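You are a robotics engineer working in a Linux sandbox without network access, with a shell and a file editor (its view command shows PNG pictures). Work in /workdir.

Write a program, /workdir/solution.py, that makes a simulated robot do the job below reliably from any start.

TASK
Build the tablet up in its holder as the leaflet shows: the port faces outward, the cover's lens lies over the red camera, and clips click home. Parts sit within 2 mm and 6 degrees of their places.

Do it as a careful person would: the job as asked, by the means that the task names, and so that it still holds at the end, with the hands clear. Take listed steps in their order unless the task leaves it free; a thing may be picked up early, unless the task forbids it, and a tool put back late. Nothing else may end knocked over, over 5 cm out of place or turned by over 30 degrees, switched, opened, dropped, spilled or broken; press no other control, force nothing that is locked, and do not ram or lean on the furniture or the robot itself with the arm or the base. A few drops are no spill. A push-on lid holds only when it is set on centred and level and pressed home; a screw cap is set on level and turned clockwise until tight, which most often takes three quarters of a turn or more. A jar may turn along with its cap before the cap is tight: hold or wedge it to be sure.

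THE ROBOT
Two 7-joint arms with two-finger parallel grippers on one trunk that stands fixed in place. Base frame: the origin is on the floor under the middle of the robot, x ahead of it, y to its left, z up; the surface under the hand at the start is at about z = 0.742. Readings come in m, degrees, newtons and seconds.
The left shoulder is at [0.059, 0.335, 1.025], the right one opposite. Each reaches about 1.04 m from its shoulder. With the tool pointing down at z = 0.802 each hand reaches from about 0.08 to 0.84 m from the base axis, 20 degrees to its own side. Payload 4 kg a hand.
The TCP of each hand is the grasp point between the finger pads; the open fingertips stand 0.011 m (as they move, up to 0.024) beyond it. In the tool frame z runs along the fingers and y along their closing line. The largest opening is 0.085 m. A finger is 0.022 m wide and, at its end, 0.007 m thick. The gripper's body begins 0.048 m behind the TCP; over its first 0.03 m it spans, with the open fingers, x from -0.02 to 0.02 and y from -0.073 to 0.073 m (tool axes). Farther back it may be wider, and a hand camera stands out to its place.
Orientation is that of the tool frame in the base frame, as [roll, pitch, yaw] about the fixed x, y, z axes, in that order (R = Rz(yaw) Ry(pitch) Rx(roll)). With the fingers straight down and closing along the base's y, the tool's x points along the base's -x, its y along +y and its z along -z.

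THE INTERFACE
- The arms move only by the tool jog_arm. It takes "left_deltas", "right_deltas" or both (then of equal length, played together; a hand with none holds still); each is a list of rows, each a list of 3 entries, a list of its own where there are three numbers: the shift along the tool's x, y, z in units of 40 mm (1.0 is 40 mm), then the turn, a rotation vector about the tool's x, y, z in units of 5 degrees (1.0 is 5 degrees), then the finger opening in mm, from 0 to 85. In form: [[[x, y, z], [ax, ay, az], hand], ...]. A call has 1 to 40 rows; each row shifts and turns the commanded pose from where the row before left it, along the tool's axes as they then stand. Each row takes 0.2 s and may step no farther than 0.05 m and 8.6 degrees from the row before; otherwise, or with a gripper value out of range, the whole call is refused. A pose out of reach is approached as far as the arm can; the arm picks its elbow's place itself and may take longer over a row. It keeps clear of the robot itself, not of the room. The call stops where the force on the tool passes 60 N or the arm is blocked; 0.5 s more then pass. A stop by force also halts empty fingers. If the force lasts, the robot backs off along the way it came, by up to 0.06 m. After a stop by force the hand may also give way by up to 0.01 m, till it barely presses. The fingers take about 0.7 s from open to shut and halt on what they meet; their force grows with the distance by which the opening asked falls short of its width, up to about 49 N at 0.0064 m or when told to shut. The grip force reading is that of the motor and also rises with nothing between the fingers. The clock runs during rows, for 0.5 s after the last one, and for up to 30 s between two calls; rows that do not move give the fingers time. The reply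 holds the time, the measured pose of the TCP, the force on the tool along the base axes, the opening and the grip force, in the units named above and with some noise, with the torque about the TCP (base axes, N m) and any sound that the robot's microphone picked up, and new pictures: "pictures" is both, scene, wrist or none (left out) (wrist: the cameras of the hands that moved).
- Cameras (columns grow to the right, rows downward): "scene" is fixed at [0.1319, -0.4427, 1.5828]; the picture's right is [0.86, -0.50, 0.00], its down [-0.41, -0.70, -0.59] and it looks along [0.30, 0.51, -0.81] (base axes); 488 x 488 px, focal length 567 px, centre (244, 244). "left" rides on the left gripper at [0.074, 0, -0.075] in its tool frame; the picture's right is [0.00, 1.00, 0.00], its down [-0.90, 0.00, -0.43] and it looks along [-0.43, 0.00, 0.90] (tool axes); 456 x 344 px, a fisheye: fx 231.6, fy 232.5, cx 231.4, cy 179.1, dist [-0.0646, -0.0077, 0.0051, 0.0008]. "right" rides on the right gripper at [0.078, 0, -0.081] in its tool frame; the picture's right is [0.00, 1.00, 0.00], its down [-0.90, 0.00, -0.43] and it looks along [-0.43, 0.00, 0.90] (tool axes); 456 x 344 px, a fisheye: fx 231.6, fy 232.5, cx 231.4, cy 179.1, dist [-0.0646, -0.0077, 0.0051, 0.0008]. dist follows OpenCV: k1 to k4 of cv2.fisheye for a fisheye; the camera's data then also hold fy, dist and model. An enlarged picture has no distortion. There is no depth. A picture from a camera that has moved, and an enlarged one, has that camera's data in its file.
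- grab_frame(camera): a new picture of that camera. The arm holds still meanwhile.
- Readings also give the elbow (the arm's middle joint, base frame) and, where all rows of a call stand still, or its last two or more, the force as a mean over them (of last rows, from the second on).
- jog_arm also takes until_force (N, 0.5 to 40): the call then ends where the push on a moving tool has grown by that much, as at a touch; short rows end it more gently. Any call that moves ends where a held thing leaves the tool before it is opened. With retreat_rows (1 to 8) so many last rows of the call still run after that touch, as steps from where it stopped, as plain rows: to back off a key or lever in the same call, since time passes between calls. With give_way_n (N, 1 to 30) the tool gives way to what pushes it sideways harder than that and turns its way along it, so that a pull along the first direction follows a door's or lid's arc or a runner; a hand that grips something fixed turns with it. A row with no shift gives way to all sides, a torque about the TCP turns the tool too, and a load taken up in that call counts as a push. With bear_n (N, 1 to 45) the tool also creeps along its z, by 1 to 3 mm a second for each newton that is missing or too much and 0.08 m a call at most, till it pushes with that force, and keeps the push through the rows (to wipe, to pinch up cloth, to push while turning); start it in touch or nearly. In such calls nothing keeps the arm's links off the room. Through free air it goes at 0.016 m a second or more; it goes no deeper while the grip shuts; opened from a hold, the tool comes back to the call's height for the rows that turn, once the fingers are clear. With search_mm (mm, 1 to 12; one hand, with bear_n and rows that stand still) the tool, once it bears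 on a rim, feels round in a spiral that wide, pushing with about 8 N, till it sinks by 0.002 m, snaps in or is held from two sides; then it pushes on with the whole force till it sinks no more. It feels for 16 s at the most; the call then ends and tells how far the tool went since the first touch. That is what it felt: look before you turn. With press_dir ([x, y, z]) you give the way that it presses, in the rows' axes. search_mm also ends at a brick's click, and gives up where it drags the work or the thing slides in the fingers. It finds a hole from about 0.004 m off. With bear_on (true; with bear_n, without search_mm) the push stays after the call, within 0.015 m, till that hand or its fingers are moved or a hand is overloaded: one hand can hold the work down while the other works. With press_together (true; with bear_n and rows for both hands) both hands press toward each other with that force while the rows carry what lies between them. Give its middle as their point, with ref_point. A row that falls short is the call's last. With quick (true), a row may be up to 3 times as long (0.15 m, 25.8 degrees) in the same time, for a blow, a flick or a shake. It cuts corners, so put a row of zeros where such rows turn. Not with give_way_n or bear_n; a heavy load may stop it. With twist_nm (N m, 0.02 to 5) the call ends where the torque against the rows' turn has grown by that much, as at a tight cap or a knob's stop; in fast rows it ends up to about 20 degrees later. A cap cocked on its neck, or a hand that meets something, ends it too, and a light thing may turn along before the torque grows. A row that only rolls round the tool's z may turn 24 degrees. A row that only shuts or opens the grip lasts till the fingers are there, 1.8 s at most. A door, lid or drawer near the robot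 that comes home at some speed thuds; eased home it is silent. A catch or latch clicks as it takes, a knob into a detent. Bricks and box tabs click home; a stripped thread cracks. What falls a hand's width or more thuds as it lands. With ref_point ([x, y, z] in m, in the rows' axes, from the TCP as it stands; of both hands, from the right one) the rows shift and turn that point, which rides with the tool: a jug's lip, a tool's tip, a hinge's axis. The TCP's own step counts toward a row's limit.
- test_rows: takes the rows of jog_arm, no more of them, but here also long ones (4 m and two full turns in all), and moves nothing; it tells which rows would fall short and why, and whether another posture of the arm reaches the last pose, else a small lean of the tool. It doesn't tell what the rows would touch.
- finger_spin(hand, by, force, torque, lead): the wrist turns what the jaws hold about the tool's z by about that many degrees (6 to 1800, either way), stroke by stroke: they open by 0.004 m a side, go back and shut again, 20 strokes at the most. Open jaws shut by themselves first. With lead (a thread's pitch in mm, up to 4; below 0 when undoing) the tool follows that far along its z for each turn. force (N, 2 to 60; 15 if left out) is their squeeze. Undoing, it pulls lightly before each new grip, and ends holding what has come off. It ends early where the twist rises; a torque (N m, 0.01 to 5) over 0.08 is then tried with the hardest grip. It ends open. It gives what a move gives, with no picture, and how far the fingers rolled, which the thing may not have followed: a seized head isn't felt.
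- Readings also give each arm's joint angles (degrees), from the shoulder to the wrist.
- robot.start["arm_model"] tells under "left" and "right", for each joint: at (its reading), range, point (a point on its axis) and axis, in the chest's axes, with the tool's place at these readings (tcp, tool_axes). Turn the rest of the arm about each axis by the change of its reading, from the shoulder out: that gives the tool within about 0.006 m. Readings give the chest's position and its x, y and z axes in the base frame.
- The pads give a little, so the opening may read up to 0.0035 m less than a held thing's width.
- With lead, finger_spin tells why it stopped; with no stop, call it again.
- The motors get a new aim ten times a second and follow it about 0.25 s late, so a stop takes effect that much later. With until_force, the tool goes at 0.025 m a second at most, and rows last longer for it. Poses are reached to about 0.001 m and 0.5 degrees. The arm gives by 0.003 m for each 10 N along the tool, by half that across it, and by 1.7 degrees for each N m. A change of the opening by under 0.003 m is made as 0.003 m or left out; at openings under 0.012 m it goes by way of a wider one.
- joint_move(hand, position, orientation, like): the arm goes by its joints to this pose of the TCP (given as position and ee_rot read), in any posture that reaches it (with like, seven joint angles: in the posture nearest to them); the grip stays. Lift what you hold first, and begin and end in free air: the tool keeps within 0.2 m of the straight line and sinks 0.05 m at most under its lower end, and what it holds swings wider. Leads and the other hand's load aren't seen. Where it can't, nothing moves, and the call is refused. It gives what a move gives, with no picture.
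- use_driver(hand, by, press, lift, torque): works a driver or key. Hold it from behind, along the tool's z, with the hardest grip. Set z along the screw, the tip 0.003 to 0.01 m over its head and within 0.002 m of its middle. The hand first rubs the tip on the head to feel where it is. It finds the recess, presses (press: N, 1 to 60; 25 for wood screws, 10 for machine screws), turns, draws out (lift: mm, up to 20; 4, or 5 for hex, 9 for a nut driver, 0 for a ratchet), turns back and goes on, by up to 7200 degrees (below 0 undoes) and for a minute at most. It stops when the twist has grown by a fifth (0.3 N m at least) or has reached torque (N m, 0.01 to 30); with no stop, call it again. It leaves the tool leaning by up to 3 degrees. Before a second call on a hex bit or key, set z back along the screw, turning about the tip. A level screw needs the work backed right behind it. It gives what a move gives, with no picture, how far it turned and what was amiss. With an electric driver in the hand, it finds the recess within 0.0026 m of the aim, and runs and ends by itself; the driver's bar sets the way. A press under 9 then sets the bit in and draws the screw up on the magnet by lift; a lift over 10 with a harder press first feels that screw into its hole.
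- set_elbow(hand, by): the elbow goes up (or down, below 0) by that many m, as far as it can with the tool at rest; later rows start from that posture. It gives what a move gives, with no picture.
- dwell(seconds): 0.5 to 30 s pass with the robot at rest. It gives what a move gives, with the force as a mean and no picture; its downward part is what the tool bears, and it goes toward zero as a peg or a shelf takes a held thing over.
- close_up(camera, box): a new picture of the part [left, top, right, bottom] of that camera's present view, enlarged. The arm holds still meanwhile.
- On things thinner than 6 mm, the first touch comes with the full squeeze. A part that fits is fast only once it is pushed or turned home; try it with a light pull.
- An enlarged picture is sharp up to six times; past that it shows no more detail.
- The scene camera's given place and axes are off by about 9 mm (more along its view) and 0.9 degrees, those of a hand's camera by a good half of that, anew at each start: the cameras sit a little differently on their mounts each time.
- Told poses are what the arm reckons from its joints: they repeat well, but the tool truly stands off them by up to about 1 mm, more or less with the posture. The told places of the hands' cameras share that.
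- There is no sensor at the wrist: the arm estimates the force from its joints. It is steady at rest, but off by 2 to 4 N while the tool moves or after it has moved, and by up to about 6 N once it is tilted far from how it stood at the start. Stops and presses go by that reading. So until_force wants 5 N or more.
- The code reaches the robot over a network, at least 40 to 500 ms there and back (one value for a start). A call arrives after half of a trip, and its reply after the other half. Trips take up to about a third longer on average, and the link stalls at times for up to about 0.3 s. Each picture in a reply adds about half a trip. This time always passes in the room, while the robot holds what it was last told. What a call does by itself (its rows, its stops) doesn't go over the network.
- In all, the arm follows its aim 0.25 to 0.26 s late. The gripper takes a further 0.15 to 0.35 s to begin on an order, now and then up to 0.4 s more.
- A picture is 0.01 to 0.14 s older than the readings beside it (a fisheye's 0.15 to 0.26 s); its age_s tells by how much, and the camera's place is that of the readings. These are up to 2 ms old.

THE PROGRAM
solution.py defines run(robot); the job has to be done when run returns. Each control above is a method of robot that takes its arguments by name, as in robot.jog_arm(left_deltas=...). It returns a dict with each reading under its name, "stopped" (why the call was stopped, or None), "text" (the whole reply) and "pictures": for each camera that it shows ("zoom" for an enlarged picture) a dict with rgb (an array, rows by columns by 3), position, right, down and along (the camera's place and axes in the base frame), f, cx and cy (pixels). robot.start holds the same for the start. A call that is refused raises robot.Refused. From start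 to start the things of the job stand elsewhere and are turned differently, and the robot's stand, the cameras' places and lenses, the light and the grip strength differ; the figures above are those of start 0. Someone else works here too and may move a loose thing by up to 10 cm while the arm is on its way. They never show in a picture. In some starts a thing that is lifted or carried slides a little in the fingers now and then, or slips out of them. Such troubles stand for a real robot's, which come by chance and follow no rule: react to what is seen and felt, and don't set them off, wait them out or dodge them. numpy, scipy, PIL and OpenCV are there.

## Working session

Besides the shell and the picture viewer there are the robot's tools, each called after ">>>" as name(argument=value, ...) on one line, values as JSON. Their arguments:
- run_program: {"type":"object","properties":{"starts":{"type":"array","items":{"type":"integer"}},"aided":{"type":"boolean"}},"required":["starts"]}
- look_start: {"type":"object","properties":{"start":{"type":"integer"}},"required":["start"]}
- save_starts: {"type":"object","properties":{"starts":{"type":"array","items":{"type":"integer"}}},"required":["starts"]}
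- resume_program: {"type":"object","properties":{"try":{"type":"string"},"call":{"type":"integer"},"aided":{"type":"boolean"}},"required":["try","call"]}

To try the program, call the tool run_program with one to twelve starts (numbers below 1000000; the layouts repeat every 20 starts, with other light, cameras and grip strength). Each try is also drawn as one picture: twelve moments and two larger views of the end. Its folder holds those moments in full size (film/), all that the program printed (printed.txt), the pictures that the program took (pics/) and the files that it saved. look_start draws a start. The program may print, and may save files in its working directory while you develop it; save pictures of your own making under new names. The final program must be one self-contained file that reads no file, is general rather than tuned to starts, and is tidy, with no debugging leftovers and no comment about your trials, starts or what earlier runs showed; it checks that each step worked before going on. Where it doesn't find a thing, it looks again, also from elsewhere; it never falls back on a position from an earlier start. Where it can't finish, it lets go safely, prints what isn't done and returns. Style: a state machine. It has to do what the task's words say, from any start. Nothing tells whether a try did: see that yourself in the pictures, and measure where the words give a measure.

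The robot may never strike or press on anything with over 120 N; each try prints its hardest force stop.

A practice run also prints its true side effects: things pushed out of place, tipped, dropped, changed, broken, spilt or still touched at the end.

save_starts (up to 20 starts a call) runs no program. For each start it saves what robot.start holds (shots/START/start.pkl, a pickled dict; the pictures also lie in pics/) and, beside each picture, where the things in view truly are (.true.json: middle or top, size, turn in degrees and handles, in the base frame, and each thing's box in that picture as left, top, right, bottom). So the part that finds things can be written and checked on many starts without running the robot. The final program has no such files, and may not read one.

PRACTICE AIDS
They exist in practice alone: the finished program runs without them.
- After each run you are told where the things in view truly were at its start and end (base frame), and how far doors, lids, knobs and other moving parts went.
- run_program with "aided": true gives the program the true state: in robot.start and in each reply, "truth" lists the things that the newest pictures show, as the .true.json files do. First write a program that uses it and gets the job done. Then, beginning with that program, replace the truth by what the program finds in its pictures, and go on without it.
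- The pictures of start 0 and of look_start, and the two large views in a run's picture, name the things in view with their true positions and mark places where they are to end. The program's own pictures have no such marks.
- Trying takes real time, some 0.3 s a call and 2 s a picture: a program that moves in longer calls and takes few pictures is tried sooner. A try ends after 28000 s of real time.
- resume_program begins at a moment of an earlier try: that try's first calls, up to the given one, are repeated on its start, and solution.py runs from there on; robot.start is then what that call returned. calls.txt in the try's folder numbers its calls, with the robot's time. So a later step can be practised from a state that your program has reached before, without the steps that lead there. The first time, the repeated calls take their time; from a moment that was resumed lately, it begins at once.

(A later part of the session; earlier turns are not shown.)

```bash
cd /workdir && cat src/a_geometry.py src/b_models.py
```

```text
import itertools
from dataclasses import dataclass, replace
from enum import Enum, auto

import cv2
import numpy as np
from scipy.optimize import least_squares
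from scipy.spatial.transform import Rotation


# ----------------------------------------------------------------- geometry

def frame(rotation=np.eye(3), position=(0, 0, 0)):
    out = np.eye(4)
    out[:3, :3] = rotation
    out[:3, 3] = position
    return out


def pose(x=0.0, y=0.0, z=0.0, yaw=0.0):
    c, s = np.cos(np.radians(yaw)), np.sin(np.radians(yaw))
    return np.array([[c, -s, 0, x], [s, c, 0, y], [0, 0, 1, z], [0, 0, 0, 1.0]])


def twist(six):
    """The frame for a shift (mm) and a rotation vector (degrees)."""
    return frame(cv2.Rodrigues(np.radians(np.asarray(six[3:], float)))[0], six[:3])


def untwist(t):
    return np.r_[t[:3, 3], Rotation.from_matrix(t[:3, :3]).as_rotvec(degrees=True)]


def inverse(t):
    return frame(t[:3, :3].T, -t[:3, :3].T @ t[:3, 3])


def apply(t, points):
    return np.asarray(points) @ t[:3, :3].T + t[:3, 3]


def lifted(t, by):
    return pose(z=by) @ t


def yaw_of(t):
    return np.degrees(np.arctan2(t[1, 0], t[0, 0]))


def tilt_of(t):
    return np.degrees(np.arccos(np.clip(t[2, 2], -1, 1)))


def levelled(t):
    return pose(*t[:3, 3], yaw_of(t))


def wrap(angle, period=360.0):
    return (angle + period / 2) % period - period / 2


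def apart(a, b):
    """The level distance between two frames."""
    return float(np.linalg.norm(a[:2, 3] - b[:2, 3]))


def unit(vector):
    return vector / np.linalg.norm(vector)


def lattice(xs, ys, z=0.0):
    x, y = np.meshgrid(xs, ys)
    return np.stack([x, y, np.full_like(x, z, dtype=float)], -1)


class Solid:
    """An upright prism with rounded corners; with no height it is a print on what lies below.

    `trust` weighs its edges in a fit. A bevelled top rises by `ridge` over the edges that are seen.
    """

    def __init__(self, colour, x, y, w, h, bottom, top=None, radius=0.0, trust=1.0, ridge=0.0):
        self.colour, self.trust, self.ridge = colour, trust, ridge
        self.bottom = bottom
        self.top = bottom + 0.02 if top is None else top
        self.middle, self.half = np.array([x, y], float), np.array([w, h]) / 2
        self.radius = radius
        angles = np.radians(np.arange(0, 360, 15 if radius else 90))
        self.normals = np.c_[np.cos(angles), np.sin(angles)]
        self.offsets = self.normals @ self.middle + abs(self.normals) @ (self.half - radius) + radius

    def moved(self, x, y, z):
        return Solid(self.colour, *(self.middle + (x, y)), *(2 * self.half), self.bottom + z, self.top + z,
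                     self.radius, self.trust, self.ridge)

    def outline(self, step):
        """Points along the outline, sharp corners left out, and their outward normals."""
        core = self.half - self.radius
        points, normals = [], []
        for quarter in range(4):
            axis = quarter % 2
            out = np.eye(2)[axis] * (1 if quarter < 2 else -1)
            along = np.array([-out[1], out[0]])
            reach = core[1 - axis] - max(0.0, 0.7 - self.radius)
            count = int(2 * reach / step + 0.5)
            for k in range(count):
                points.append(out * self.half[axis] + along * reach * ((2 * k + 1) / count - 1))
                normals.append(out)
            count = int(np.pi / 2 * self.radius / step + 0.5) if self.radius > 1.4 else 0
            for k in range(count):
                angle = np.pi / 2 * (k + 0.5) / count
                normals.append(out * np.cos(angle) + along * np.sin(angle))
                points.append(core * (out + along) + self.radius * normals[-1])
        return np.reshape(points, (-1, 2)) + self.middle, np.reshape(normals, (-1, 2))

    def entry(self, origins, rays):
        """How far each downward ray goes till it enters (inf if never), and if by the top."""
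        upper = (self.top - origins[:, 2]) / rays[:, 2]
        lower = (self.bottom - origins[:, 2]) / rays[:, 2]
        a = origins[:, :2] + upper[:, None] * rays[:, :2]
        b = origins[:, :2] + lower[:, None] * rays[:, :2]
        near = np.flatnonzero(((np.minimum(a, b) <= self.middle + self.half)
                               & (np.maximum(a, b) >= self.middle - self.half)).all(1))
        distance, by_top = np.full(len(rays), np.inf), np.zeros(len(rays), bool)
        if len(near):
            out_a = a[near] @ self.normals.T - self.offsets
            out_b = b[near] @ self.normals.T - self.offsets
            cut = out_a / np.where(out_a == out_b, 1e-9, out_a - out_b)
            enter = np.where(out_a > 0, np.where(out_b > 0, 2.0, cut), 0.0).max(1)
            leave = np.where((out_a <= 0) & (out_b > 0), cut, 1.0).min(1)
            depth = upper[near] + enter * (lower[near] - upper[near])
            distance[near] = np.where(enter <= leave, depth, np.inf)
            by_top[near] = enter == 0
        return distance, by_top


class Model:
    """A thing made of solids. Its origin lies under its middle; `period` is its symmetry."""

    def __init__(self, solids, period=360, face=None, step=0.8):
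        self.solids, self.period = solids, period
        self.size = 2 * np.max([abs(s.middle) + s.half for s in solids], 0)
        self.height = max(s.top for s in solids)
        self.face = self.height if face is None else face
        self.radius = np.linalg.norm(self.size) / 2
        self.corners = lattice(*np.outer(self.size / 2, (-1, 1))).reshape(-1, 3)
        self.box = Solid('', 0, 0, *self.size, min(s.bottom for s in solids), self.height)
        points, normals, owners, trust = [], [], [], []
        for k, s in enumerate(solids):
            if not s.trust:
                continue
            xy, out = s.outline(step)
            for z, weight in [(s.top, 1.0), (s.bottom, 0.5)][:2 if s.top - s.bottom > 0.3 else 1]:
                points += [(*p, z) for p in xy]
                normals += [(*n, 0.0) for n in out]
                owners += [k] * len(xy)
                trust += [weight * s.trust] * len(xy)
        self.points, self.normals = np.reshape(points, (-1, 3)), np.reshape(normals, (-1, 3))
        self.owners, self.trust = np.array(owners), np.array(trust)

    def footprint(self, margin, step):
        """Points that cover the model's underside and a margin round it."""
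        reach = self.size / 2 + margin
        return lattice(*(np.linspace(-r, r, int(2 * r / step) + 2) for r in reach)).reshape(-1, 3)


def cast(scene, origins, rays):
    """Follows rays into a list of (model, frame).

    Gives the first solid on each ray, counted through the whole list (-1 for none),
    the distance to it, and whether it is met on its top.
    """
    origins = np.broadcast_to(origins, rays.shape)
    index, nearest = np.full(len(rays), -1), np.full(len(rays), np.inf)
    on_top, count = np.zeros(len(rays), bool), 0
    for model, at in scene:
        local_origins, local_rays = apply(inverse(at), origins), rays @ at[:3, :3]
        local_rays[:, 2] = np.minimum(local_rays[:, 2], -1e-3)
        near = np.flatnonzero(model.box.entry(local_origins, local_rays)[0] < np.inf)
        local_origins, local_rays = local_origins[near], local_rays[near]
        for number, solid in enumerate(model.solids if len(near) else (), count):
            distance, by_top = solid.entry(local_origins, local_rays)
            closer = distance < nearest[near]
            hit = near[closer]
            index[hit], nearest[hit], on_top[hit] = number, distance[closer], by_top[closer]
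        count += len(model.solids)
    return index, nearest, on_top


def highest(scene, points):
    """The height of the scene over each of the points (-inf where there is nothing)."""
    origins = np.c_[points[:, :2], np.full(len(points), 2000.0)]
    index, distance, _ = cast(scene, origins, np.tile([0.0, 0.0, -1.0], (len(points), 1)))
    return 2000.0 - distance + np.array([s.ridge for model, _ in scene for s in model.solids])[index]


# ------------------------------------------------------------------- the kit

COLOURS = {
    'black': (52, 51, 51), 'floor': (135, 135, 135), 'cream': (170, 165, 155),
    'white': (192, 187, 177), 'steel': (158, 155, 152), 'gold': (180, 145, 76),
    'red': (154, 55, 51), 'purple': (89, 61, 116), 'blue': (47, 76, 133),
    'glass': (10, 14, 33), 'teal': (48, 130, 127), 'yellow': (196, 165, 51),
    'orange': (198, 112, 48), 'amber': (160, 108, 48), 'green': (52, 92, 60),
    'pale green': (107, 132, 112), 'chrome': (175, 172, 168), 'finger': (30, 30, 30),
}
METALS = {'steel': 0.9, 'gold': 0.9, 'chrome': 0.6}      # how much their brightness varies


def fence(colour, x, y, w, h, bottom, top, wall, ridge):
    """Four bars round an opening of w by h."""
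    dx, dy = (w + wall) / 2, (h + wall) / 2
    bars = [(x + s * dx, y, wall, h + 2 * wall) for s in (-1, 1)] + [(x, y + s * dy, w + 2 * wall, wall) for s in (-1, 1)]
    return [Solid(colour, *bar, bottom, top, trust=0.5, ridge=ridge) for bar in bars]


def tablet_model():
    """The frame in its holder; the origin is on the frame's floor, the main board's side is +y."""
    pockets = [('black', -81, -30, 22, 36, 4.6), ('black', 81, -30, 22, 36, 4.6), ('red', -78, 42, 15, 15, 4.9),
               ('white', -83, 10, 12, 28, 2.9), ('purple', 64.5, 45, 11, 11, 4.8), ('blue', 85, 33, 18, 24, 4.9),
               ('gold', 81, 5, 13, 13, 4)]
    solids = [Solid('cream', 0, 0, 223.5, 143.5, -12, -3, 5, trust=0.2),
              Solid('floor', 0, 0, 200, 120, -3, 0, trust=0),
              Solid('pale green', 0, 39, 108, 30, 0, radius=1.5)]
    solids += fence('black', 0, 0, 195.6, 115.6, -2.9, 2.4, 4.7, 0.6)
    for colour, x, y, w, h, inset in pockets:
        solids.append(Solid(colour, x, y, w - inset, h - inset, 0, radius=4.4 if colour == 'gold' else 0.8))
        solids += fence('black', x, y, w + 0.5, h + 0.5, 0, 1.4, 2.1, 1.0)
    for sx, sy in itertools.product((-1, 1), repeat=2):
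        for x in (-33, 33):
            solids.append(Solid('black', x + sx * 25.35, -18 + sy * 33.3, 2.2, 12, 0, 1.4, trust=0.5, ridge=1.0))
            solids.append(Solid('black', x + sx * 20.3, -18 + sy * 38.3, 12, 2.2, 0, 1.4, trust=0.5, ridge=1.0))
        solids.append(Solid('black', sx * 98.5, sy * 54, 2.5, 5, 0, 6.5, trust=0))
        solids.append(Solid('black', sx * 94, sy * 58.5, 5, 2.5, 0, 6.5, trust=0))
        solids.append(Solid('cream', sx * 106.5, sy * 53.5, 6, 31, -3, 1, trust=0))
        solids.append(Solid('cream', sx * 90, sy * 66.5, 26, 6, -3, 1, trust=0))
    solids += [Solid('gold', x, 47, 3, 3, 0, 6, 1.5, trust=0) for x in (-50, 50)]
    return Model(solids, face=0.5, step=1.5)


def camera_model(colour, side, height, lens, glass):
    return Model([Solid(colour, 0, 0, side, side, 0, height - 2.1, 1.5, ridge=0.5),
                  Solid('black', 0, 0, lens, lens, height - 1.6, height - 0.6, lens / 2),
                  Solid('glass', 0, 0, glass, glass, height - 0.1, radius=glass / 2, trust=0.2)], 90, step=0.5)


def module_model(colour, top):
    return Model([Solid(colour, 0, 0, 18.1, 13.1, 0, 4.1, 1, ridge=0.4), Solid(top, 0, 0, 10, 6, 4.6)], 180, step=0.6)


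def board_model():
    solids = [Solid('green', 0, 0, 110.1, 30.2, 0, 1.9), Solid('black', 0, 3, 26.2, 13.4, 2, 3.7, trust=0.3)]
    for side, colour in ((-1, 'yellow'), (1, 'teal')):
        solids += fence(colour, side * 31.1, 5.45, 18.9, 14.1, 2, 3.4, 1.2, 0.6)
        solids.append(Solid('gold', side * 33, -11, 12, 4, 2.1, trust=0.5))
    marks = [('white', 16.5, -1.7, 7, 4.2), ('white', 16.5, -6.1, 7.6, 3.2), ('yellow', -25.5, -5.6, 12.3, 5.2),
             ('black', 1.9, -11.5, 3, 2.2)]
    return Model(solids + [Solid(*mark, 2, trust=0.5) for mark in marks], face=2, step=1.0)


def cover_model():
    solids = [Solid('orange', 0, 0, 204.8, 124.6, 0, 7.8, 7), Solid('black', 0, 0, 120, 28, 9, 20.5, 9, trust=0.5),
              Solid('black', -78, 42, 22, 22, 9, 9.6, 4)]
    for side in (-1, 1):
        solids += [Solid('black', side * 35, y, 10, 2.4, 9, 13.7, trust=0.5) for y in (-36.3, -47.7)]
        solids.append(Solid('black', side * 56.5, -42, 2.2, 9, 9, 13, trust=0.3))
    return Model(solids, face=10, step=1.5)


def port_model():
    """The socket points along +x; the printed pads and chips are its clearest marks."""
    solids = [Solid('blue', 0, 0, 17.8, 23.75, 0, 2.5, 1.5, ridge=0.5), Solid('blue', -5.5, 0, 4.7, 22.4, 2.6, 6),
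              Solid('steel', 4.1, 0, 9.4, 8.8, 2.6, 5.6, 0.8, trust=0.3)]
    marks = [('white', 4.8, -9.45, 2, 2.25), ('yellow', -1.4, 6.8, 1.15, 3.4), ('yellow', 6.5, -5.6, 1.4, 2.3),
             ('black', 3.8, 7.3, 1, 3.1), ('black', 1.1, -8.4, 2.2, 2.8)]
    return Model(solids + [Solid(*mark, 3, radius=0.4, trust=1.5) for mark in marks], face=3, step=0.5)


def pen_model():
    """Flat slices through the pen's axis and along its crest; its flanks mirror the ground, its black tips are clear."""
    solids = [Solid('chrome', 0, 0, 95.3, 7.6, 3.65, trust=0.06), Solid('chrome', 0, 0, 93.8, 4, 7, trust=0.5, ridge=0.9)]
    for side in (-1, 1):
        solids += [Solid('black', side * x, 0, 2.62, w, 3.65, trust=1.5) for x, w in ((48.95, 6.55), (51.55, 5.5), (54.15, 4.45))]
        solids.append(Solid('black', side * 48.4, 0, 3, 4, 6.9))
    return Model(solids, 180, face=5, step=0.4)


TABLET, BOARD, PORT, COVER, PEN = tablet_model(), board_model(), port_model(), cover_model(), pen_model()
SPEAKER = Model([Solid('black', 0, 0, 22, 36, 0, 6.4, 3, ridge=0.5), Solid('steel', 0, 0, 14, 22, 6.9, radius=3.3),
                 Solid('black', 0, 0, 9, 17, 6.95, radius=3)], 180)
ANTENNA = Model([Solid('white', 0, 0, 12.2, 28.2, 0, 5.4, 2, ridge=0.5)]
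                + [Solid('gold', 0, y, 7, 1.6, 5.9, trust=0.5) for y in (-9, -3, 3, 9)], 180, step=0.6)
MOTOR = Model([Solid('gold', 0, 0, 12.7, 12.7, 0, 5.5, 6.35, ridge=0.5), Solid('steel', 0, 0, 7.2, 7.2, 6, radius=3.6)],
              15, step=0.5)
LARGE_CAMERA, SMALL_CAMERA = camera_model('red', 15, 8, 11.4, 7.4), camera_model('purple', 11, 7, 8.4, 5.4)
MODEM, READER = module_model('teal', 'black'), module_model('yellow', 'steel')
SHIELD = Model([Solid('steel', 0, 0, 29.8, 16.9, 0, 4, 1, ridge=0.5)], 180)
BATTERY = Model([Solid('black', 0, 0, 48, 66, 0, 5.2, 2, ridge=0.7), Solid('amber', 0, 37.1, 48, 8.2, 0, 1.7),
                 Solid('gold', 0, 37, 12, 4, 2.1, trust=0.3), Solid('white', 0, -25.3, 44, 9, 5.9)], step=1.2)
BRIDGE = Model([Solid('orange', 0, 0, 14.1, 17.1, 0, 3.4, 1, ridge=0.5)]
               + [Solid('steel', 0, y, 10, 4.5, 4) for y in (-5, 5)], 180, step=0.6)


@dataclass(eq=False)
class Part:
    """A step of the leaflet: what goes where, and how it is handled."""

    name: str
    model: Model
    place: tuple              # x, y and z of its underside in the tablet
    widths: tuple             # across x and across y; None where it is not gripped that way
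    rim: float                # height of the gripped faces
    top: float                # height at which it is pressed
    clip: float = 0.0         # how high its clips hold it till they click
    drop: float = 0.8         # how far it may fall into its place
    lowest: float = -1.2      # the fingertips stay above this height on it
    proof: float = 0.55       # the share of its edges that has to be seen
    host: Model = None        # the loose part that bears its socket
    rolls: int = 0            # of a stand-in: the quarter turns that bring the part back on to its feet

    @property
    def slot(self):
        return pose(*self.place)

    @property
    def thin(self):
        """Whether it is too low for the flats of upright fingers."""
        return self.rim < 3


PARTS = [
    Part('left speaker', SPEAKER, (-81, -30, 0), (22, 36), 7, 7),
    Part('right speaker', SPEAKER, (81, -30, 0), (22, 36), 7, 7),
    Part('large camera', LARGE_CAMERA, (-78, 42, 0), (15, 15), 6.4, 8),
    Part('antenna', ANTENNA, (-83, 10, 0), (12, 28), 6, 6),
    Part('small camera', SMALL_CAMERA, (64.5, 45, 0), (11, 11), 5.4, 7),
    Part('port board', PORT, (85, 33, 0), (17.5, 23), 5.7, 5.8, proof=0.5),
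    Part('vibration motor', MOTOR, (81, 5, 0), (12.6, 12.6), 6, 6),
    Part('main board', BOARD, (0, 39.5, 0), (None, 30), 2, 4, drop=4.5, proof=0.5),
    Part('modem', MODEM, (31, 45, 2), (18, 13), 4.5, 4.8, clip=1.5, host=BOARD),
    Part('card reader', READER, (-31, 45, 2), (18, 13), 4.5, 4.8, clip=1.5, host=BOARD),
    Part('shield can', SHIELD, (0, 42.5, 2), (30, 17), 4.5, 4.6, clip=1.5, host=BOARD),
    Part('left battery', BATTERY, (-33, -22, 0), (48, 66), 6, 6),
    Part('right battery', BATTERY, (33, -22, 0), (48, 66), 6, 6),
    Part('left bridge', BRIDGE, (-33, 21.5, 2.4), (14, 17), 4, 4.3, clip=1.5),
    Part('right bridge', BRIDGE, (33, 21.5, 2.4), (14, 17), 4, 4.3, clip=1.5),
    Part('cover', COVER, (0, 0, 3), (None, 28), 22, 22, clip=0.9, lowest=11.5),
    Part('pen', PEN, (0, -42, 12.2), (None, 7.6), 4.6, 7.6, clip=1.5, proof=0.5),
]


def stand_ins(part):
    """The plain blocks that a small part looks like when it has tumbled on to its back or its side."""
    if part.model.radius > 30:
        return []
    body, (narrow, long) = part.model.solids[0], sorted(part.widths)
    width, length = part.widths
    back = Model([Solid(body.colour, 0, 0, width, length, 0, part.top - 0.5, body.radius, ridge=0.5)],
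                 min(180, part.model.period), step=0.6)
    side = Model([Solid(body.colour, 0, 0, part.rim, long, 0, narrow - 0.5, 0.5, ridge=0.5)], 180, step=0.6)
    return [replace(part, model=back, rim=part.top, rolls=2),
            replace(part, model=side, widths=(None, long), rim=narrow, top=narrow, rolls=1)]


def assembly(parts):
    """The tablet with these parts in their places."""
    return Model(TABLET.solids + [s.moved(*p.place) for p in parts for s in p.model.solids], face=0.5, step=1.2)
```

```bash
cd /workdir && cat src/c_vision.py
```

```text
# -------------------------------------------------------------------- vision

WIDE, NARROW = (2.4, 1.6, 1.0, 0.6, 0.5), (0.8, 0.6, 0.5)      # how far edges are sought, round by round


class Picture:
    """A picture with its camera's frame (x right, y down, z along), colours evened out by `gain`."""

    def __init__(self, data, mount=np.eye(4), gain=1.0):
        self.data, self.gain = data, gain
        axes = Rotation.from_matrix(np.c_[data['right'], data['down'], data['along']]).as_matrix()
        self.told = frame(axes, 1000 * np.asarray(data['position']))
        self.camera = self.told @ mount
        self.image = cv2.GaussianBlur(np.float32(data['rgb'] * gain), (0, 0), 0.8)
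        self.blockers = []

    @property
    def eye(self):
        return self.camera[:3, 3]

    def project(self, points, camera=None):
        camera, d = self.camera if camera is None else camera, self.data
        q = (points - camera[:3, 3]) @ camera[:3, :3]
        if d.get('model') == 'fisheye':
            r = np.hypot(q[..., 0], q[..., 1])
            angle = np.arctan2(r, q[..., 2])
            scale = angle * np.polyval([*d['dist'][::-1], 1], angle ** 2) / np.maximum(r, 1e-9)
        else:
            scale = 1 / np.maximum(q[..., 2], 1e-3)
        focal = np.array([d['f'], d.get('fy', d['f'])])
        return q[..., :2] * scale[..., None] * focal + (d['cx'], d['cy'])

    def scale(self, point):
        """Pixels for each millimetre at that point."""
        return self.data['f'] / max((point - self.eye) @ self.camera[:3, 2], 1.0)

    def inside(self, pixels, margin=2):
        rows, columns = self.image.shape[:2]
        return ((pixels > margin) & (pixels < (columns - margin, rows - margin))).all(-1)

    def sample(self, pixels):
        at = np.float32(pixels - 0.5)
        return cv2.remap(self.image, at[..., 0], at[..., 1], cv2.INTER_LINEAR,
                         borderMode=cv2.BORDER_REPLICATE)


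def likeness(image, colour, shade=0.55):
    """From 0 to 1, how well each pixel fits a colour whose brightness varies by `shade`."""
    colour = np.float32(colour)
    total, wanted = image.sum(-1, keepdims=True) + 45, colour.sum() + 45
    hue = (((image + 15) / total - (colour + 15) / wanted) ** 2).sum(-1) / 0.085 ** 2
    light = (np.log(total[..., 0] / wanted) / shade) ** 2
    return np.float32(1 / (1 + (hue + light) ** 2))


def edge_field(image, floor):
    """The edges' direction as a doubled-angle vector whose length saturates at 1."""
    root = np.sqrt(image + 4)
    gx, gy = (cv2.Sobel(root, cv2.CV_32F, *axis, scale=0.125) for axis in ((1, 0), (0, 1)))
    xx, yy, xy = (cv2.GaussianBlur(p.sum(-1), (0, 0), 0.6) for p in (gx * gx, gy * gy, gx * gy))
    return np.dstack([xx - yy, 2 * xy]) / (xx + yy + floor ** 2)[..., None]


class Plan:
    """Part of a picture, redrawn as the plane z = 0 of `base` looks from above."""

    def __init__(self, picture, base, half, density):
        self.picture, self.base, self.density = picture, base, density
        self.counts = np.ceil(np.broadcast_to(half, 2) * density).astype(int)
        grid = lattice(*(np.arange(-n, n + 1) / density for n in self.counts))
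        pixels = picture.project(apply(base, grid))
        self.seen = picture.inside(pixels)
        shrink = picture.scale(base[:3, 3]) / density
        source = picture.image
        if shrink > 1.5:
            source = cv2.GaussianBlur(source, (0, 0), 0.45 * shrink)
        at = np.float32(pixels - 0.5)
        self.image = cv2.remap(source, at[..., 0], at[..., 1], cv2.INTER_LINEAR,
                               borderMode=cv2.BORDER_REPLICATE)
        self.edges = np.float32(edge_field(self.image, 0.3) * self.seen[..., None])
        self.colours = {}

    def colour(self, name):
        if name not in self.colours:
            self.colours[name] = likeness(self.image, COLOURS[name], METALS.get(name, 0.55)) * self.seen
        return self.colours[name]

    def match(self, model, yaw, ray):
        """How well the model, turned by yaw and seen along the ray, fits at each pixel."""
        turn = pose(z=-model.face, yaw=yaw)
        counts = np.ceil((abs(turn[:2, :2]) @ model.size / 2 + 2) * self.density + 2).astype(int)
        grid = lattice(*(np.arange(-n, n + 1) / self.density for n in counts))
        rays = np.tile(ray, (grid.size // 3, 1))
        index, _, on_top = cast([(model, turn)], grid.reshape(-1, 3) - 100 * rays, rays)
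        index, on_top = index.reshape(grid.shape[:2]), on_top.reshape(grid.shape[:2])
        names = np.array([s.colour for s in model.solids] + [''])[index]
        shades = np.float32([COLOURS[s.colour] for s in model.solids] + [(0, 255, 255)])[index]
        edges = np.float32(edge_field(cv2.GaussianBlur(shades, (0, 0), 0.6), 1.0))
        crosswise = edges @ (np.cos(np.radians(2 * yaw)), np.sin(np.radians(2 * yaw))) > 0
        sides = [edges * part[..., None] / np.linalg.norm(edges[part], axis=1).sum() for part in (crosswise, ~crosswise)]

        def spread(image, kernel):
            border = counts[1], counts[1], counts[0], counts[0]
            return cv2.matchTemplate(cv2.copyMakeBorder(image, *border, cv2.BORDER_CONSTANT),
                                     kernel, cv2.TM_CCORR)

        colours, weights = 0.0, 0.0
        for name in sorted(set(names[on_top]) - {'', 'glass'}):
            patch = np.float32((names == name) & on_top)
            weight = np.sqrt(patch.sum())
            colours = colours + weight * np.log(spread(self.colour(name), patch / patch.sum()).clip(0) + 0.03)
            weights += weight
        return np.sqrt(np.prod([spread(self.edges, side).clip(0) for side in sides], 0)) * np.exp(colours / weights)

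    def search(self, model, yaws, count=1):
        """The best places of the model in this plane, as (score, frame), the best first."""
        ray = (self.base[:3, 3] - self.picture.eye) @ self.base[:3, :3]
        best, best_yaw = np.zeros(self.seen.shape, np.float32), np.zeros(self.seen.shape)
        for yaw in yaws:
            score = self.match(model, yaw, unit(ray))
            best_yaw[score > best] = yaw
            best = np.maximum(best, score)
        found = []
        for _ in range(count):
            row, column = np.unravel_index(best.argmax(), best.shape)
            x, y = (np.array([column, row]) - self.counts) / self.density
            found.append((float(best[row, column]), self.base @ pose(x, y, -model.face, best_yaw[row, column])))
            cv2.circle(best, (int(column), int(row)), int(0.6 * model.size.min() * self.density), 0, -1)
        return found


class Edges:
    """Those edges of a model that a picture should show, and where they are found in it."""

    def __init__(self, picture, model, at, others=()):
        self.picture = picture
        scene = [(model, at), *others, *picture.blockers]
        names = np.array([s.colour for m, _ in scene for s in m.solids] + [''])
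        shades = np.float32([COLOURS.get(name, (0, 0, 0)) for name in names])
        shown = np.flatnonzero(picture.inside(picture.project(apply(at, model.points)), 6))
        points, normals = model.points[shown], model.normals[shown]
        inner, _, inner_top = cast(scene, picture.eye, apply(at, points - 0.3 * normals) - picture.eye)
        outer, _, outer_top = cast(scene, picture.eye, apply(at, points + 0.7 * normals) - picture.eye)
        keep = (inner == model.owners[shown]) & (names[inner] != names[outer]) & (names[outer] != 'finger')
        self.points, self.normals, self.trust = points[keep], normals[keep], model.trust[shown][keep]
        self.within = (shades[inner] * np.where(inner_top, 1, 0.6)[:, None])[keep]
        self.beyond = (shades[outer] * np.where(outer_top, 1, 0.6)[:, None])[keep]
        self.open = (outer < 0)[keep]
        self.signed = (~np.isin(names[inner], list(METALS)) & (inner_top | (names[inner] == 'black')))[keep]
        self.scale = picture.scale(at[:3, 3])

    def find(self, at, reach):
        """Looks for each edge across its line, up to `reach` mm from where `at` puts it."""
        if not len(self.points):
            self.pixels, self.across, self.weight = np.zeros((0, 2)), np.zeros((0, 2)), np.zeros(0)
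            return
        project = self.picture.project
        pixels = project(apply(at, self.points))
        along = project(apply(at, self.points + 0.1 * np.cross((0, 0, 1), self.normals))) - pixels
        outward = project(apply(at, self.points + 0.1 * self.normals)) - pixels
        across = along[:, ::-1] * (1, -1) / np.linalg.norm(along, axis=1, keepdims=True)
        across *= np.sign((across * outward).sum(1, keepdims=True))
        span = max(1.5, reach * self.scale)
        steps = np.arange(-np.ceil(2 * span) - 3, np.ceil(2 * span) + 4) / 2
        profile = self.picture.sample(pixels[:, None] + across[:, None] * steps[:, None])
        change, steps = profile[:, :-4] - profile[:, 4:], steps[2:-2]
        wanted = self.within - np.where(self.open[:, None], profile[:, -1], self.beyond)
        wanted /= np.linalg.norm(wanted, axis=1, keepdims=True) + 1e-6
        strength = np.where(self.signed[:, None], (change * wanted[:, None]).sum(2),
                            np.linalg.norm(change, axis=2))
        peak = (strength[:, 1:-1] >= strength[:, :-2]) & (strength[:, 1:-1] > strength[:, 2:])
        merit = np.where(peak, strength[:, 1:-1] * (1 - 0.4 * (steps[1:-1] / span) ** 2), 0)
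        k, rows = merit.argmax(1) + 1, np.arange(len(pixels))
        before, top, after = (strength[rows, k + shift] for shift in (-1, 0, 1))
        offset = steps[k] + np.clip(0.25 * (before - after) / np.minimum(before - 2 * top + after, -1e-6), -0.3, 0.3)
        self.pixels, self.across = pixels + across * offset[:, None], across
        self.weight = self.trust * np.clip((merit.max(1) - 3) / 8, 0, 1)

    def errors(self, at, camera=None):
        """How far the found edges lie from the model's, in mm."""
        pixels = self.picture.project(apply(at, self.points), camera)
        return ((pixels - self.pixels) * self.across).sum(1) / self.scale

    def residuals(self, at, reach, camera=None):
        """The errors, robustly squashed and so weighed that a picture counts as a few readings."""
        errors, knee = self.errors(at, camera), max(0.3 * reach, 0.35 / self.scale)
        squashed = np.sign(errors) * knee * np.sqrt(np.log1p((errors / knee) ** 2))
        return squashed * np.sqrt(self.weight * 16 / max(self.trust.sum(), 30)) / 0.08

    def support(self, at):
        """The share of the edges that are found where the model has them."""
        close = abs(self.errors(at)) < max(0.3, 0.7 / self.scale)
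        return float((self.trust * close * (self.weight > 0.2 * self.trust)).sum() / max(self.trust.sum(), 1e-6))


def fit(pictures, model, start, sigma, others=(), reaches=WIDE[1:]):
    """Moves a model till its edges lie on those in the pictures.

    `sigma` tells how far it may lie from `start` along and about its own axes.
    Gives the frame and the share of its edges that are confirmed.
    """
    at = start
    for number, reach in enumerate(reaches):
        if number in (0, len(reaches) - 2):
            views = [Edges(p, model, at, others) for p in pictures]
        for view in views:
            view.find(at, reach)

        def residuals(six):
            trial = start @ twist(six)
            return np.concatenate([v.residuals(trial, reach) for v in views] + [six / np.asarray(sigma)])

        at = start @ twist(least_squares(residuals, untwist(inverse(start) @ at), max_nfev=12).x)
    return at, min(view.support(at) for view in views)


def along_ray(picture, at, rise):
    """The frame that looks the same in the picture but lies higher by `rise`."""
    ray = at[:3, 3] - picture.eye
    return pose(*(ray * rise / ray[2])) @ at


def scan(picture, model, middle, half, count=1, finer=1.0):
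    """The likeliest places of a model that lies, turned any way, on the level of `middle`."""
    length = model.size.max()
    density = finer * (1.4 if length < 40 else 0.8 if length < 150 else 0.5)
    yaws = np.arange(0, model.period, min(15, np.degrees(6 / density / length)))
    return Plan(picture, pose(*middle[:2], middle[2] + model.face), half, density).search(model, yaws, count)


def pinpoint(picture, model, guess, rises=(0,)):
    """The best match of a model close to a guess, as (score, frame)."""
    density = min(4, 160 / model.size.max())
    found = [Plan(picture, lifted(along_ray(picture, guess, rise), model.face), model.size / 2 + 8, density)
             .search(model, np.arange(-4, 5) * min(2.5, 80 / model.size.max()))[0] for rise in rises]
    return max(found, key=lambda f: f[0])


def fit_freely(pictures, model, guess, others):
    """Like `fit`, for a thing that may be propped up.

    A small thing is taken as level unless it fits clearly better otherwise; one picture tells little of its height.
    """
    large = model.radius > 30
    deep, leans = large or len(pictures) > 1, np.where(model.size[::-1] > 10, 3, 0.1)
    sigma = (3, 3, 3 if deep else 0.1, *(leans if large else (0.4, 0.4)), 5)
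    at, support = fit(pictures, model, guess, sigma, others, reaches=NARROW)
    if support < 0.85:
        at, support = max((at, support), fit(pictures, model, guess, sigma, others), key=lambda f: f[1])
    best = support + (0.08 if large else 0.15)
    for drop, axis in itertools.product((2, -2, 6, -6), (0, 1)):
        angle = np.degrees(2 * drop / model.size[1 - axis])
        if deep and best < 0.85 and abs(angle) < 25:
            start = guess @ twist(np.eye(6)[3 + axis] * angle)
            trial = fit(pictures, model, start, (3, 3, 3, *leans, 5), others, reaches=WIDE)
            if trial[1] > best:
                (at, support), best = trial, trial[1]
    return at, support


def fit_leaning(picture, model, guess, others, ground):
    """Like `fit`, for a small thing that leans steeply on the others."""
    found, face, underside = [], pose(z=model.face), model.footprint(0, 2)
    for lean, way in itertools.product((22, 42), range(0, 360, 45)):
        start = guess @ face @ twist((0, 0, 0, *apply(pose(yaw=way), (lean, 0, 0)))) @ inverse(face)
        for _ in range(2):
            points = apply(start, underside)
            rise = (np.maximum(highest(others, points), ground) - points[:, 2]).max()
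            start = along_ray(picture, start @ face, rise) @ inverse(face)
        found.append(fit([picture], model, start, (3, 3, 2, 8, 8, 10), others, reaches=WIDE))
    return max(found, key=lambda f: f[1])
```

```bash
cd /workdir && cat src/d_arm.py src/e_setup.py src/f_grips.py
```

```text
# ---------------------------------------------------------------------- arms

TABLE_Z = 742.0
FLOOR_RISE = 11.8         # of the frame's floor over the mat
CRUISE = 850.0
LEAFLET_GAP, LEAFLET_LEAN = 150.0, 0.3
FOLDED, STRETCHED = 262.0, 724.0      # the wrist's least and greatest distance from the shoulder
FINGER_HALF, FINGER_THICK = 11.0, 7.5
HOME_JOINTS = [-35, 5, 0, 101, 0, 74, 160]
FLIP = np.diag([-1.0, 1.0, -1.0, 1.0])
HULL = np.array([(x, side * y, z) for side in (-1, 1) for x, y, z in
                 ((12, 35, -22), (-12, 35, -22), (22, 62, 48), (-22, 62, 48), (-105, 22, 70), (50, 30, 130))])


class Setback(Exception):
    """A step did not go as planned."""


class Shortfall(Setback):
    """An arm did not get where it was sent."""


def tip_depth(opening):
    """How far the fingertips stand below the TCP at this opening."""
    return np.sqrt(57.5 ** 2 - (opening / 2 - 5.6) ** 2) - 33.35


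def fingers(opening):
    """What the gripper hides from its camera."""
    low = -tip_depth(opening)
    links = [(23, 7.9, low), (23, 16, low + 16), (26, 26, low + 34), (30, 40, low + 50)]
    return Model([Solid('finger', 0, side * (opening + thick - 0.4) / 2, width, thick, bottom, 70, trust=0)
                  for side in (-1, 1) for width, thick, bottom in links]
                 + [Solid('finger', 0, 0, 42, 146, 54, 70, trust=0)])


def pads(narrow, wide, margin=0.3):
    """Points of the hand's frame that the undersides of the fingers sweep between two openings."""
    outside = wide / 2 + FINGER_THICK + margin
    across = np.r_[np.linspace(narrow / 2 + 0.3, outside, 11), outside + 4, outside + 8]
    rise = np.r_[np.zeros(11), 8, 14] - tip_depth(narrow)
    return np.array([(x, side * y, z) for x in np.linspace(-1, 1, 23) * (FINGER_HALF + margin)
                     for side in (-1, 1) for y, z in zip(across, rise)])


def headroom(scene, at, points):
    """How far the scene rises above these points of a frame, at the most."""
    points = apply(at, points)
    return (highest(scene, points) - points[:, 2]).max()


class Arm:
    """One arm. Its hand frame lies in the TCP with z up the wrist and the camera on the -x side."""

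    def __init__(self, robot, side):
        self.robot, self.side = robot, side
        self.sign = 1 if side == 'left' else -1
        self.shoulder = np.array([59.0, 335.0 * self.sign, 1025.0])
        self.opening, self.clicked, self.missed = 85.0, False, []
        self.read(robot.start)
        self.aim = self.at        # the commanded pose, which the rows step on from
        self.wide = Picture(robot.start['pictures'][side])
        self.camera = inverse(self.at) @ self.wide.told
        self.mount, self.gain, self.tablet = np.eye(4), 1.0, None

    def read(self, reply):
        turn = Rotation.from_euler('xyz', reply[self.side + '_ee_rot'], degrees=True).as_matrix()
        self.at = frame(turn, 1000 * np.asarray(reply[self.side + '_position'])) @ FLIP
        self.width = 1000 * reply[self.side + '_gripper_width']
        self.squeeze = reply[self.side + '_gripper_force']
        self.clicked |= any(sound in str(reply.get('heard')) for sound in ('snap', 'click'))
        self.reply = reply

    def holds(self, width):
        return self.squeeze > 6 and -3.5 < self.width - width < 2

    def wrist(self, at):
        """Where the wrist is from the shoulder with the hand there."""
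        return apply(at, (0, 0, 310)) - self.shoulder

    def bearing(self, at):
        x, y, _ = self.wrist(at)
        return np.degrees(np.arctan2(y, x))

    def wind(self, at):
        """How far the wrist is wound from its stop, in degrees."""
        return (self.sign * (yaw_of(at) - self.bearing(at)) + 25) % 360 - 25

    def reaches(self, at):
        across = self.sign * at[1, 3] + 0.9 * (at[0, 3] - 250) + 20
        return FOLDED < np.linalg.norm(self.wrist(at)) < STRETCHED and across > 0 and 3 < self.wind(at) < 325

    def doubt(self, at):
        """How often the arm has fallen short of poses like that one."""
        return sum(apart(at, goal) < 50 and np.linalg.norm(untwist(inverse(goal) @ at)[3:]) < 20 for goal in self.missed)

    def exposure(self, at):
        """How far the hand there reaches into the room where the leaflets may stand."""
        if self.tablet is None:
            return 0.0
        x, _, z = apply(at, HULL).T
        return max(0.0, (x - LEAFLET_LEAN * (z - TABLE_Z)).max() - self.tablet[0, 3] - LEAFLET_GAP)

    def nearest(self, at):
        """That pose, drawn towards the middle of the arm's range till it is reached."""
        way = np.array([420.0, 250.0 * self.sign]) - at[:2, 3]
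        tries = (pose(*(way * share)) @ at for share in np.linspace(0, 1, 41))
        return next((p for p in tries if self.reaches(p)), None)

    def route(self, start, goal, step):
        """Poses from one to the other, turning the way round that the wrist allows."""
        turn = self.sign * (self.wind(goal) - self.wind(start)) + wrap(self.bearing(goal) - self.bearing(start))
        leans = [untwist(inverse(levelled(p)) @ p) for p in (start, goal)]
        shift = goal[:3, 3] - start[:3, 3]
        angle = np.hypot(turn, np.linalg.norm(leans[1] - leans[0]))
        count = int(max(np.linalg.norm(shift) / step, angle / 8)) + 1
        return [pose(*(start[:3, 3] + k * shift), yaw_of(start) + k * turn) @ twist(leans[0] + k * (leans[1] - leans[0]))
                for k in np.arange(1, count + 1) / count]

    def move(self, *goals, opening=None, step=40.0, rest=0, **options):
        """Goes through the goals and rests for so many rows; gives the reason of a stop, or None."""
        self.opening = self.opening if opening is None else float(np.clip(opening, 0, 85))
        poses = [self.aim]
        for goal in goals:
            poses += self.route(poses[-1], goal, step)
        poses += poses[-1:] * rest
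        steps = [untwist(FLIP @ inverse(a) @ b @ FLIP) for a, b in zip(poses, poses[1:])]
        rows = [[(s[:3] / 40).tolist(), (s[3:] / 5).tolist(), self.opening] for s in steps]
        for first in range(0, len(rows), 40):
            self.read(self.robot.jog_arm(**{self.side + '_deltas': rows[first:first + 40]}, **options))
            if self.reply['stopped']:
                break
        stopped, self.aim = self.reply['stopped'], poses[-1]
        if stopped or 'bear_n' in options:
            self.aim = lifted(self.aim, self.at[2, 3] - self.aim[2, 3])
        if self.miss(self.aim) > (1.5 if stopped else 20):
            self.aim = self.at
        return stopped

    def rise(self, height, step=20.0):
        """Goes straight up till the TCP is at least that high."""
        for _ in range(2):
            if self.at[2, 3] < height - 2:
                self.move(lifted(self.aim, height - self.aim[2, 3]), step=step)

    def detour(self, start, goal):
        """Poses between two that keep the hand clear of the leaflets and the wrist clear of the shoulder."""
        route = self.route(start, goal, 40)
        if max(map(self.exposure, route)) > max(self.exposure(start), self.exposure(goal)) + 1:
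            return [pose(min(0.0, self.tablet[0, 3] + 50 - at[0, 3])) @ at for at in (start, goal)]
        closest = min(route, key=lambda at: np.linalg.norm(self.wrist(at)))
        wrist = self.wrist(closest)
        lack = FOLDED - np.linalg.norm(wrist)
        return [pose(*(wrist[:2] * (1.3 * lack + 20) / np.linalg.norm(wrist[:2]))) @ closest] if lack > 0 else []

    def travel(self, goal, height, opening=None):
        """Rises to that height, goes over the goal and down to it."""
        if goal is None:
            raise Setback(f'the {self.side} arm does not reach that far')
        legs = []
        if apart(self.aim, goal) > 25 or abs(self.wind(goal) - self.wind(self.aim)) > 20:
            legs = [lifted(at, max(0.0, height - at[2, 3])) for at in (self.aim, goal)]
            legs[1:1] = self.detour(*legs)
        stopped = self.move(*legs, goal, opening=opening, rest=3)
        if not stopped and self.miss(goal) > 2:
            self.aim = self.at
            stopped = self.move(*legs[-1:] * (apart(self.at, goal) > 25), goal, rest=3)
        if stopped and 'left the tool' in stopped:
            raise Setback('it slipped out of the fingers')
        if stopped or self.miss(goal) > 4:
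            self.aim = self.at
            self.missed.append(goal)
            raise Shortfall(f'the {self.side} arm did not get there ({stopped or "out of reach"})')
        self.aim = goal @ twist(0.3 * untwist(inverse(goal) @ self.at))

    def miss(self, goal):
        error = untwist(inverse(goal) @ self.at)
        return np.linalg.norm(error * (1, 1, 1, 0.5, 0.5, 0.5))

    def look(self, point, half):
        """An enlarged picture that shows `half` mm to each side of the point."""
        camera = self.at @ self.camera @ self.mount
        rows, columns = self.wide.image.shape[:2]
        reach = int(np.clip(half * self.wide.data['f'] / np.linalg.norm(point - camera[:3, 3]), 36, rows / 2))
        u, v = np.clip(self.wide.project(point, camera), reach, (columns - reach, rows - reach)).astype(int).tolist()
        reply = self.robot.close_up(camera=self.side, box=[u - reach, v - reach, u + reach, v + reach])
        picture = Picture(reply['pictures']['zoom'], self.mount, self.gain)
        picture.hand = picture.told @ inverse(self.camera)
        picture.blockers = [(fingers(self.width), picture.hand)]
        return picture

    def viewpoint(self, point, distance, yaw, slant=0.0, lean=0.0, aside=0.0):
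        """The hand's pose from which its camera sees the point at a slant from the vertical."""
        hand = pose(yaw=yaw) @ twist((0, 0, 0, 0, lean, 0))
        eye = point + apply(pose(yaw=yaw), (-distance * np.sin(np.radians(slant)), aside,
                                            distance * np.cos(np.radians(slant))))
        return pose(*(eye - apply(hand, (self.camera @ self.mount)[:3, 3]))) @ hand

    def overlook(self, point, distance, yaw):
        """A pose in reach for looking down on the point, turned near to yaw and clear of the leaflets."""
        views = [(0.004 * abs(turn) + 0.03 * slant, self.viewpoint(point, distance, yaw + turn, slant))
                 for turn in range(-180, 180, 15) for slant in (4, 15, 27, 38)]
        views = [(cost + 0.1 * self.exposure(at) + self.doubt(at), at) for cost, at in views if self.reaches(at)]
        return min(views, key=lambda view: view[0])[1] if views else None

    def feel(self, goal):
        """Creeps down towards the goal; gives the height of the TCP where it rests on something, or None."""
        if not self.move(goal, step=1.0, until_force=6) and self.at[2, 3] < goal[2, 3] + 2.5:
            return None
        self.move(lifted(self.aim, self.at[2, 3] - self.aim[2, 3] - 1.5))
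        return self.at[2, 3]

    def sink(self, goal):
        """Goes to a goal nearby, and sees to it that the hand does not end above it."""
        self.move(goal)
        for _ in range(2):
            if self.at[2, 3] > goal[2, 3] + 0.3:
                self.move(lifted(self.aim, goal[2, 3] - self.at[2, 3]))

    def park(self, unwind=False):
        """Goes up and to its own side, into the posture from which the whole table is reached."""
        home = pose(350, 500 * self.sign, 1050, 50 * self.sign)
        if self.miss(home) > 10:
            self.rise(900, 40)
            self.move(home)
        if unwind or self.miss(home) > 10 or abs(self.reply[self.side + '_joint angles'][-1] - HOME_JOINTS[-1]) > 60:
            angles = Rotation.from_matrix((home @ FLIP)[:3, :3]).as_euler('xyz', degrees=True)
            self.read(self.robot.joint_move(hand=self.side, position=(home[:3, 3] / 1000).tolist(),
                                            orientation=angles.tolist(), like=HOME_JOINTS))
            self.aim = self.at


# --------------------------------------------------------------- calibration

CALIBRATION_VIEWS = [(240, 0, 12, 0, 0), (200, 0, 10, 0, 60), (200, 0, 10, 0, -60), (240, 0, 32, -20, 0),
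                     (210, 90, 8, 0, 0), (170, 180, 10, 0, 0), (300, 180, 8, 0, 0)]


def spot_tablet(arm):
    """The tablet's rough frame, from high views."""
    for x, y in ((540, 0), (540, 150), (540, -150), (380, 0)):
        middle = pose(x, y, TABLE_Z + FLOOR_RISE)
        arm.travel(arm.nearest(arm.viewpoint(middle[:3, 3], 380, 0, 12)), CRUISE, opening=85)
        picture = arm.look(middle[:3, 3], 230)
        _, rough = Plan(picture, middle, 250, 0.35).search(TABLET, range(0, 360, 4))[0]
        at, support = settle_on_tablet(picture, rough, range(-30, 31, 6), (-3, -1.5, 0, 1.5, 3))
        if support > 0.45:
            return pose(*at[:2, 3], middle[2, 3], yaw_of(at))
    raise Setback('the tablet was not found')


def settle_on_tablet(picture, guess, depths, yaws):
    """Where the tablet seems to be in a picture whose camera is only roughly known."""
    found = [Plan(picture, along_ray(picture, guess, depth), (135, 95), 0.6).search(TABLET, yaws)[0]
             for depth in depths]
    return fit([picture], TABLET, max(found, key=lambda f: f[0])[1], (5, 5, 5, 1, 1, 2), reaches=WIDE)


def calibrate(arm, guess):
    """Finds how the camera sits on the hand, and where this arm reckons the tablet to be."""
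    views, unknowns, arm.tablet = [], np.zeros(10), guess

    def solve(height, doubt):
        def residuals(x):
            tablet = guess @ pose(*x[6:])
            seen = [v.residuals(tablet, reach, v.picture.told @ twist(x[:6])) for v in views]
            return np.concatenate([*seen, x[:6] / (8, 8, 15, 1, 1, 1), [(tablet[2, 3] - height) / doubt]])

        for reach in (30, 3, 0.6):
            unknowns[:] = least_squares(residuals, unknowns).x
        arm.mount, arm.tablet = twist(unknowns[:6]), guess @ pose(*unknowns[6:])

    for distance, yaw, slant, lean, aside in CALIBRATION_VIEWS:
        middle = arm.tablet[:3, 3]
        arm.travel(arm.nearest(arm.viewpoint(middle, distance, yaw * arm.sign, slant, lean, aside)), CRUISE, opening=85)
        picture = arm.look(middle, 120)
        depths = (-5, 0, 5) if views else range(-30, 31, 6)
        at, support = settle_on_tablet(picture, arm.tablet, depths, (-1.5, 0, 1.5))
        if support > 0.5:
            views.append(Edges(picture, TABLET, at))
            views[-1].find(at, 0.6)
            solve(guess[2, 3], 3)
            floor = picture.sample(picture.project(apply(at, lattice(np.arange(-50, 51, 5), np.arange(-45, 15, 5)))))
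            arm.gain = arm.gain * (np.array(COLOURS['floor']) / np.median(floor, (0, 1))) ** (1 / len(views))
    if len(views) < 4:
        raise Setback(f'the {arm.side} camera could not be calibrated')
    bay = min((arm.tablet @ pose(x, -25) for x in (-33, 33)), key=lambda p: -arm.sign * p[1, 3])
    above = pose(*bay[:2, 3], bay[2, 3] + tip_depth(0) + 10)
    arm.travel(above, CRUISE, opening=0)
    height = arm.feel(lifted(above, -25))
    arm.rise(CRUISE)
    if height is None:
        raise Setback('the floor of the frame was not felt')
    solve(height - tip_depth(0), 0.05)


# --------------------------------------------------------------------- grips

SPREAD = 5.5              # the fingers come down this much wider than the part
CHAMFER = 1.5             # of the fingertips
PITCH = 25.0              # a hand that leans so far takes a thin plate with the corners of its fingertips


def release(width):
    """The opening that lets go of a part."""
    return max(width + 3.5, 13.0)


def pitched(at, pitch):
    return at @ twist((0, 0, 0, 0, pitch, 0))


def raised(hand, by):
    """The hand that much higher, moved in the plane of its pads."""
    across = hand[:3, 1]
    up = (0, 0, 1) - across[2] * across
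    return pose(*(by * up / up[2])) @ hand


def on_corners(spot, pitch, width):
    """The hand that leans away from its camera with the lower corners of its fingertips at that spot."""
    return pitched(spot, pitch) @ pose(-FINGER_HALF, 0, tip_depth(width))


class Bench:
    """A map of the table with a cell for each millimetre: 0 is bare mat, 1 is taken or unseen."""

    def __init__(self):
        self.busy = np.ones((1600, 1100), np.float32)
        self.mat = None

    def cells(self, points):
        x, y = np.clip(np.round(points[..., :2]) + (0, 800), 0, (1099, 1599)).astype(int).reshape(-1, 2).T
        return y, x

    def note(self, picture, middle, half):
        plan = Plan(picture, pose(*np.round(middle[:2]), TABLE_Z + 3), half, 1.0)
        if self.mat is None:
            self.mat = np.median(plan.image[plan.seen], 0)
        busy = (np.linalg.norm(plan.edges, axis=2) ** 2 + 1 - likeness(plan.image, self.mat)) / 2
        grid = apply(plan.base, lattice(*(np.arange(-n, n + 1) for n in plan.counts)))
        self.busy[self.cells(grid[plan.seen])] = busy[plan.seen]

    def vacate(self, model, at):
        """Notes that a part was taken from there: the mat is bare now, unless something propped the part up."""
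        propped = apply(at, model.corners)[:, 2].max() > TABLE_Z + 3.5
        self.busy[self.cells(apply(at, model.footprint(14 if propped else 4, 0.6)))] = propped

    def clutter(self, points):
        return float(self.busy[self.cells(points)].mean())


@dataclass
class Grip:
    """A way of taking a part from where it lies."""

    arm: Arm
    source: np.ndarray        # the part's frame, of those that its symmetry allows
    hand: np.ndarray          # where the hand closes
    width: float
    room: float               # between the fingertips and the ground
    bite: float               # how far the flats of the pads overlap the part
    direct: bool              # whether the part can go into its place as held
    cost: float = 0.0

    def covers(self, points):
        """The share of the points that lie under the open fingertips."""
        x, y, _ = abs(apply(inverse(self.hand), points)).T
        return np.mean((x < FINGER_HALF + 2) & (y < self.width / 2 + 12) & (y > self.width / 2))


def clearance_needed(part, built, held, width, margin=0.3):
    """How high over its place the part still is when the fingers that hold it meet something."""
    return headroom([(built, np.eye(4))], part.slot @ inverse(held), pads(width, release(width), margin))


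def hand_poses(part, at, pitch):
    """Ways of setting the fingertips square beside the part, down to its underside."""
    model = part.model
    for axis, flip, step, turn in itertools.product([k for k in (0, 1) if part.widths[k]], (0, 180), range(-3, 4),
                                                    range(0, 360, max(45, model.period))):
        source, width = at @ pose(yaw=turn), part.widths[axis]
        top = source @ pose(yaw=90 - 90 * axis + flip) @ pose(step * np.clip(model.size[1 - axis] / 12, 2.5, 9), 0, part.rim)
        across, along = top[:3, 1], unit(np.cross(top[:3, 1], (0, 0, 1)))
        spot = frame(np.c_[along, across, np.cross(along, across)], top[:3, 3]) @ pose(z=-part.rim)
        if tilt_of(spot) < 38:
            hand = on_corners(spot @ pose(2), pitch, width) if pitch else spot @ pose(z=tip_depth(width))
            yield source, hand, width, tilt_of(spot), abs(step)


def grips_at_pitch(part, at, arms, built, pitch):
    tablet = arms[0].tablet
    mat = tablet[2, 3] - FLOOR_RISE
    lowest = apply(at, part.model.corners)[:, 2].min()
    surface = lowest if lowest < mat + 2.2 else mat
    scene = [(built, tablet)] + [(BATTERY, at)] * (part.model is BATTERY)      # a finger may stand on its flap
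    upright = tilt_of(at) < 18 and not part.rolls
    chamfer = CHAMFER * (np.cos(np.radians(pitch)) - np.sin(np.radians(pitch)))

    def in_reach(arm, hand):
        return arm.reaches(hand) and arm.reaches(lifted(hand, 50))

    for source, hand, width, bank, offset in hand_poses(part, at, pitch):
        able = [arm for arm in arms if in_reach(arm, hand)]
        if not able:
            continue
        ground = max(surface - apply(hand, pads(width, width + SPREAD, 0))[:, 2].min(),
                     headroom(scene, hand, pads(width, width + SPREAD, 0.8)))
        deepest = max(part.lowest, ground + (0 if part.thin and pitch else 0.4))
        options = [(False, deepest, 3.0)]
        for margin, penalty in ((2.2, 0.0), (1.0, 1.0)) if upright else ():
            needed = clearance_needed(part, built, inverse(hand) @ source, width, margin)
            options.append((True, max(deepest, needed - max(part.drop, part.clip) + 0.5), penalty))
        for arm, (direct, rise, penalty) in itertools.product(able, options):
            closing, bite = raised(hand, rise), part.rim - rise / np.cos(np.radians(bank)) - chamfer
            stops = [closing] + [arm.tablet @ part.slot @ inverse(source) @ closing] * direct
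            if bite > (-1.5 if bank > 8 else 0) and in_reach(arm, stops[-1]):
                shallow = 8 * (1.2 - bite) if part.thin else 4 * (0.9 - bite)
                cost = (penalty + max(0.0, shallow) - min(bite, 2.5) + 0.15 * offset + 0.03 * bank
                        + (-0.1 if part.rolls else 0.02) * width + (0.02 if part.thin else 0.08) * pitch
                        + 0.05 * sum(map(arm.exposure, stops)) + 2 * sum(map(arm.doubt, stops))
                        + np.mean([arm.wind(stop) + apart(stop, pose(*arm.shoulder)) for stop in stops]) / 500)
                yield Grip(arm, source, closing, width, rise - ground, bite, direct, cost)


def possible_grips(part, at, arms, built):
    """The grips that the known surroundings and the arms' reach allow; the hand leans only where it has to."""
    for pitches in ((0, PITCH),) if part.thin else ((0,), (PITCH / 2, PITCH)):
        grips = [grip for pitch in pitches for grip in grips_at_pitch(part, at, arms, built, pitch)]
        if grips:
            break
    return grips
```

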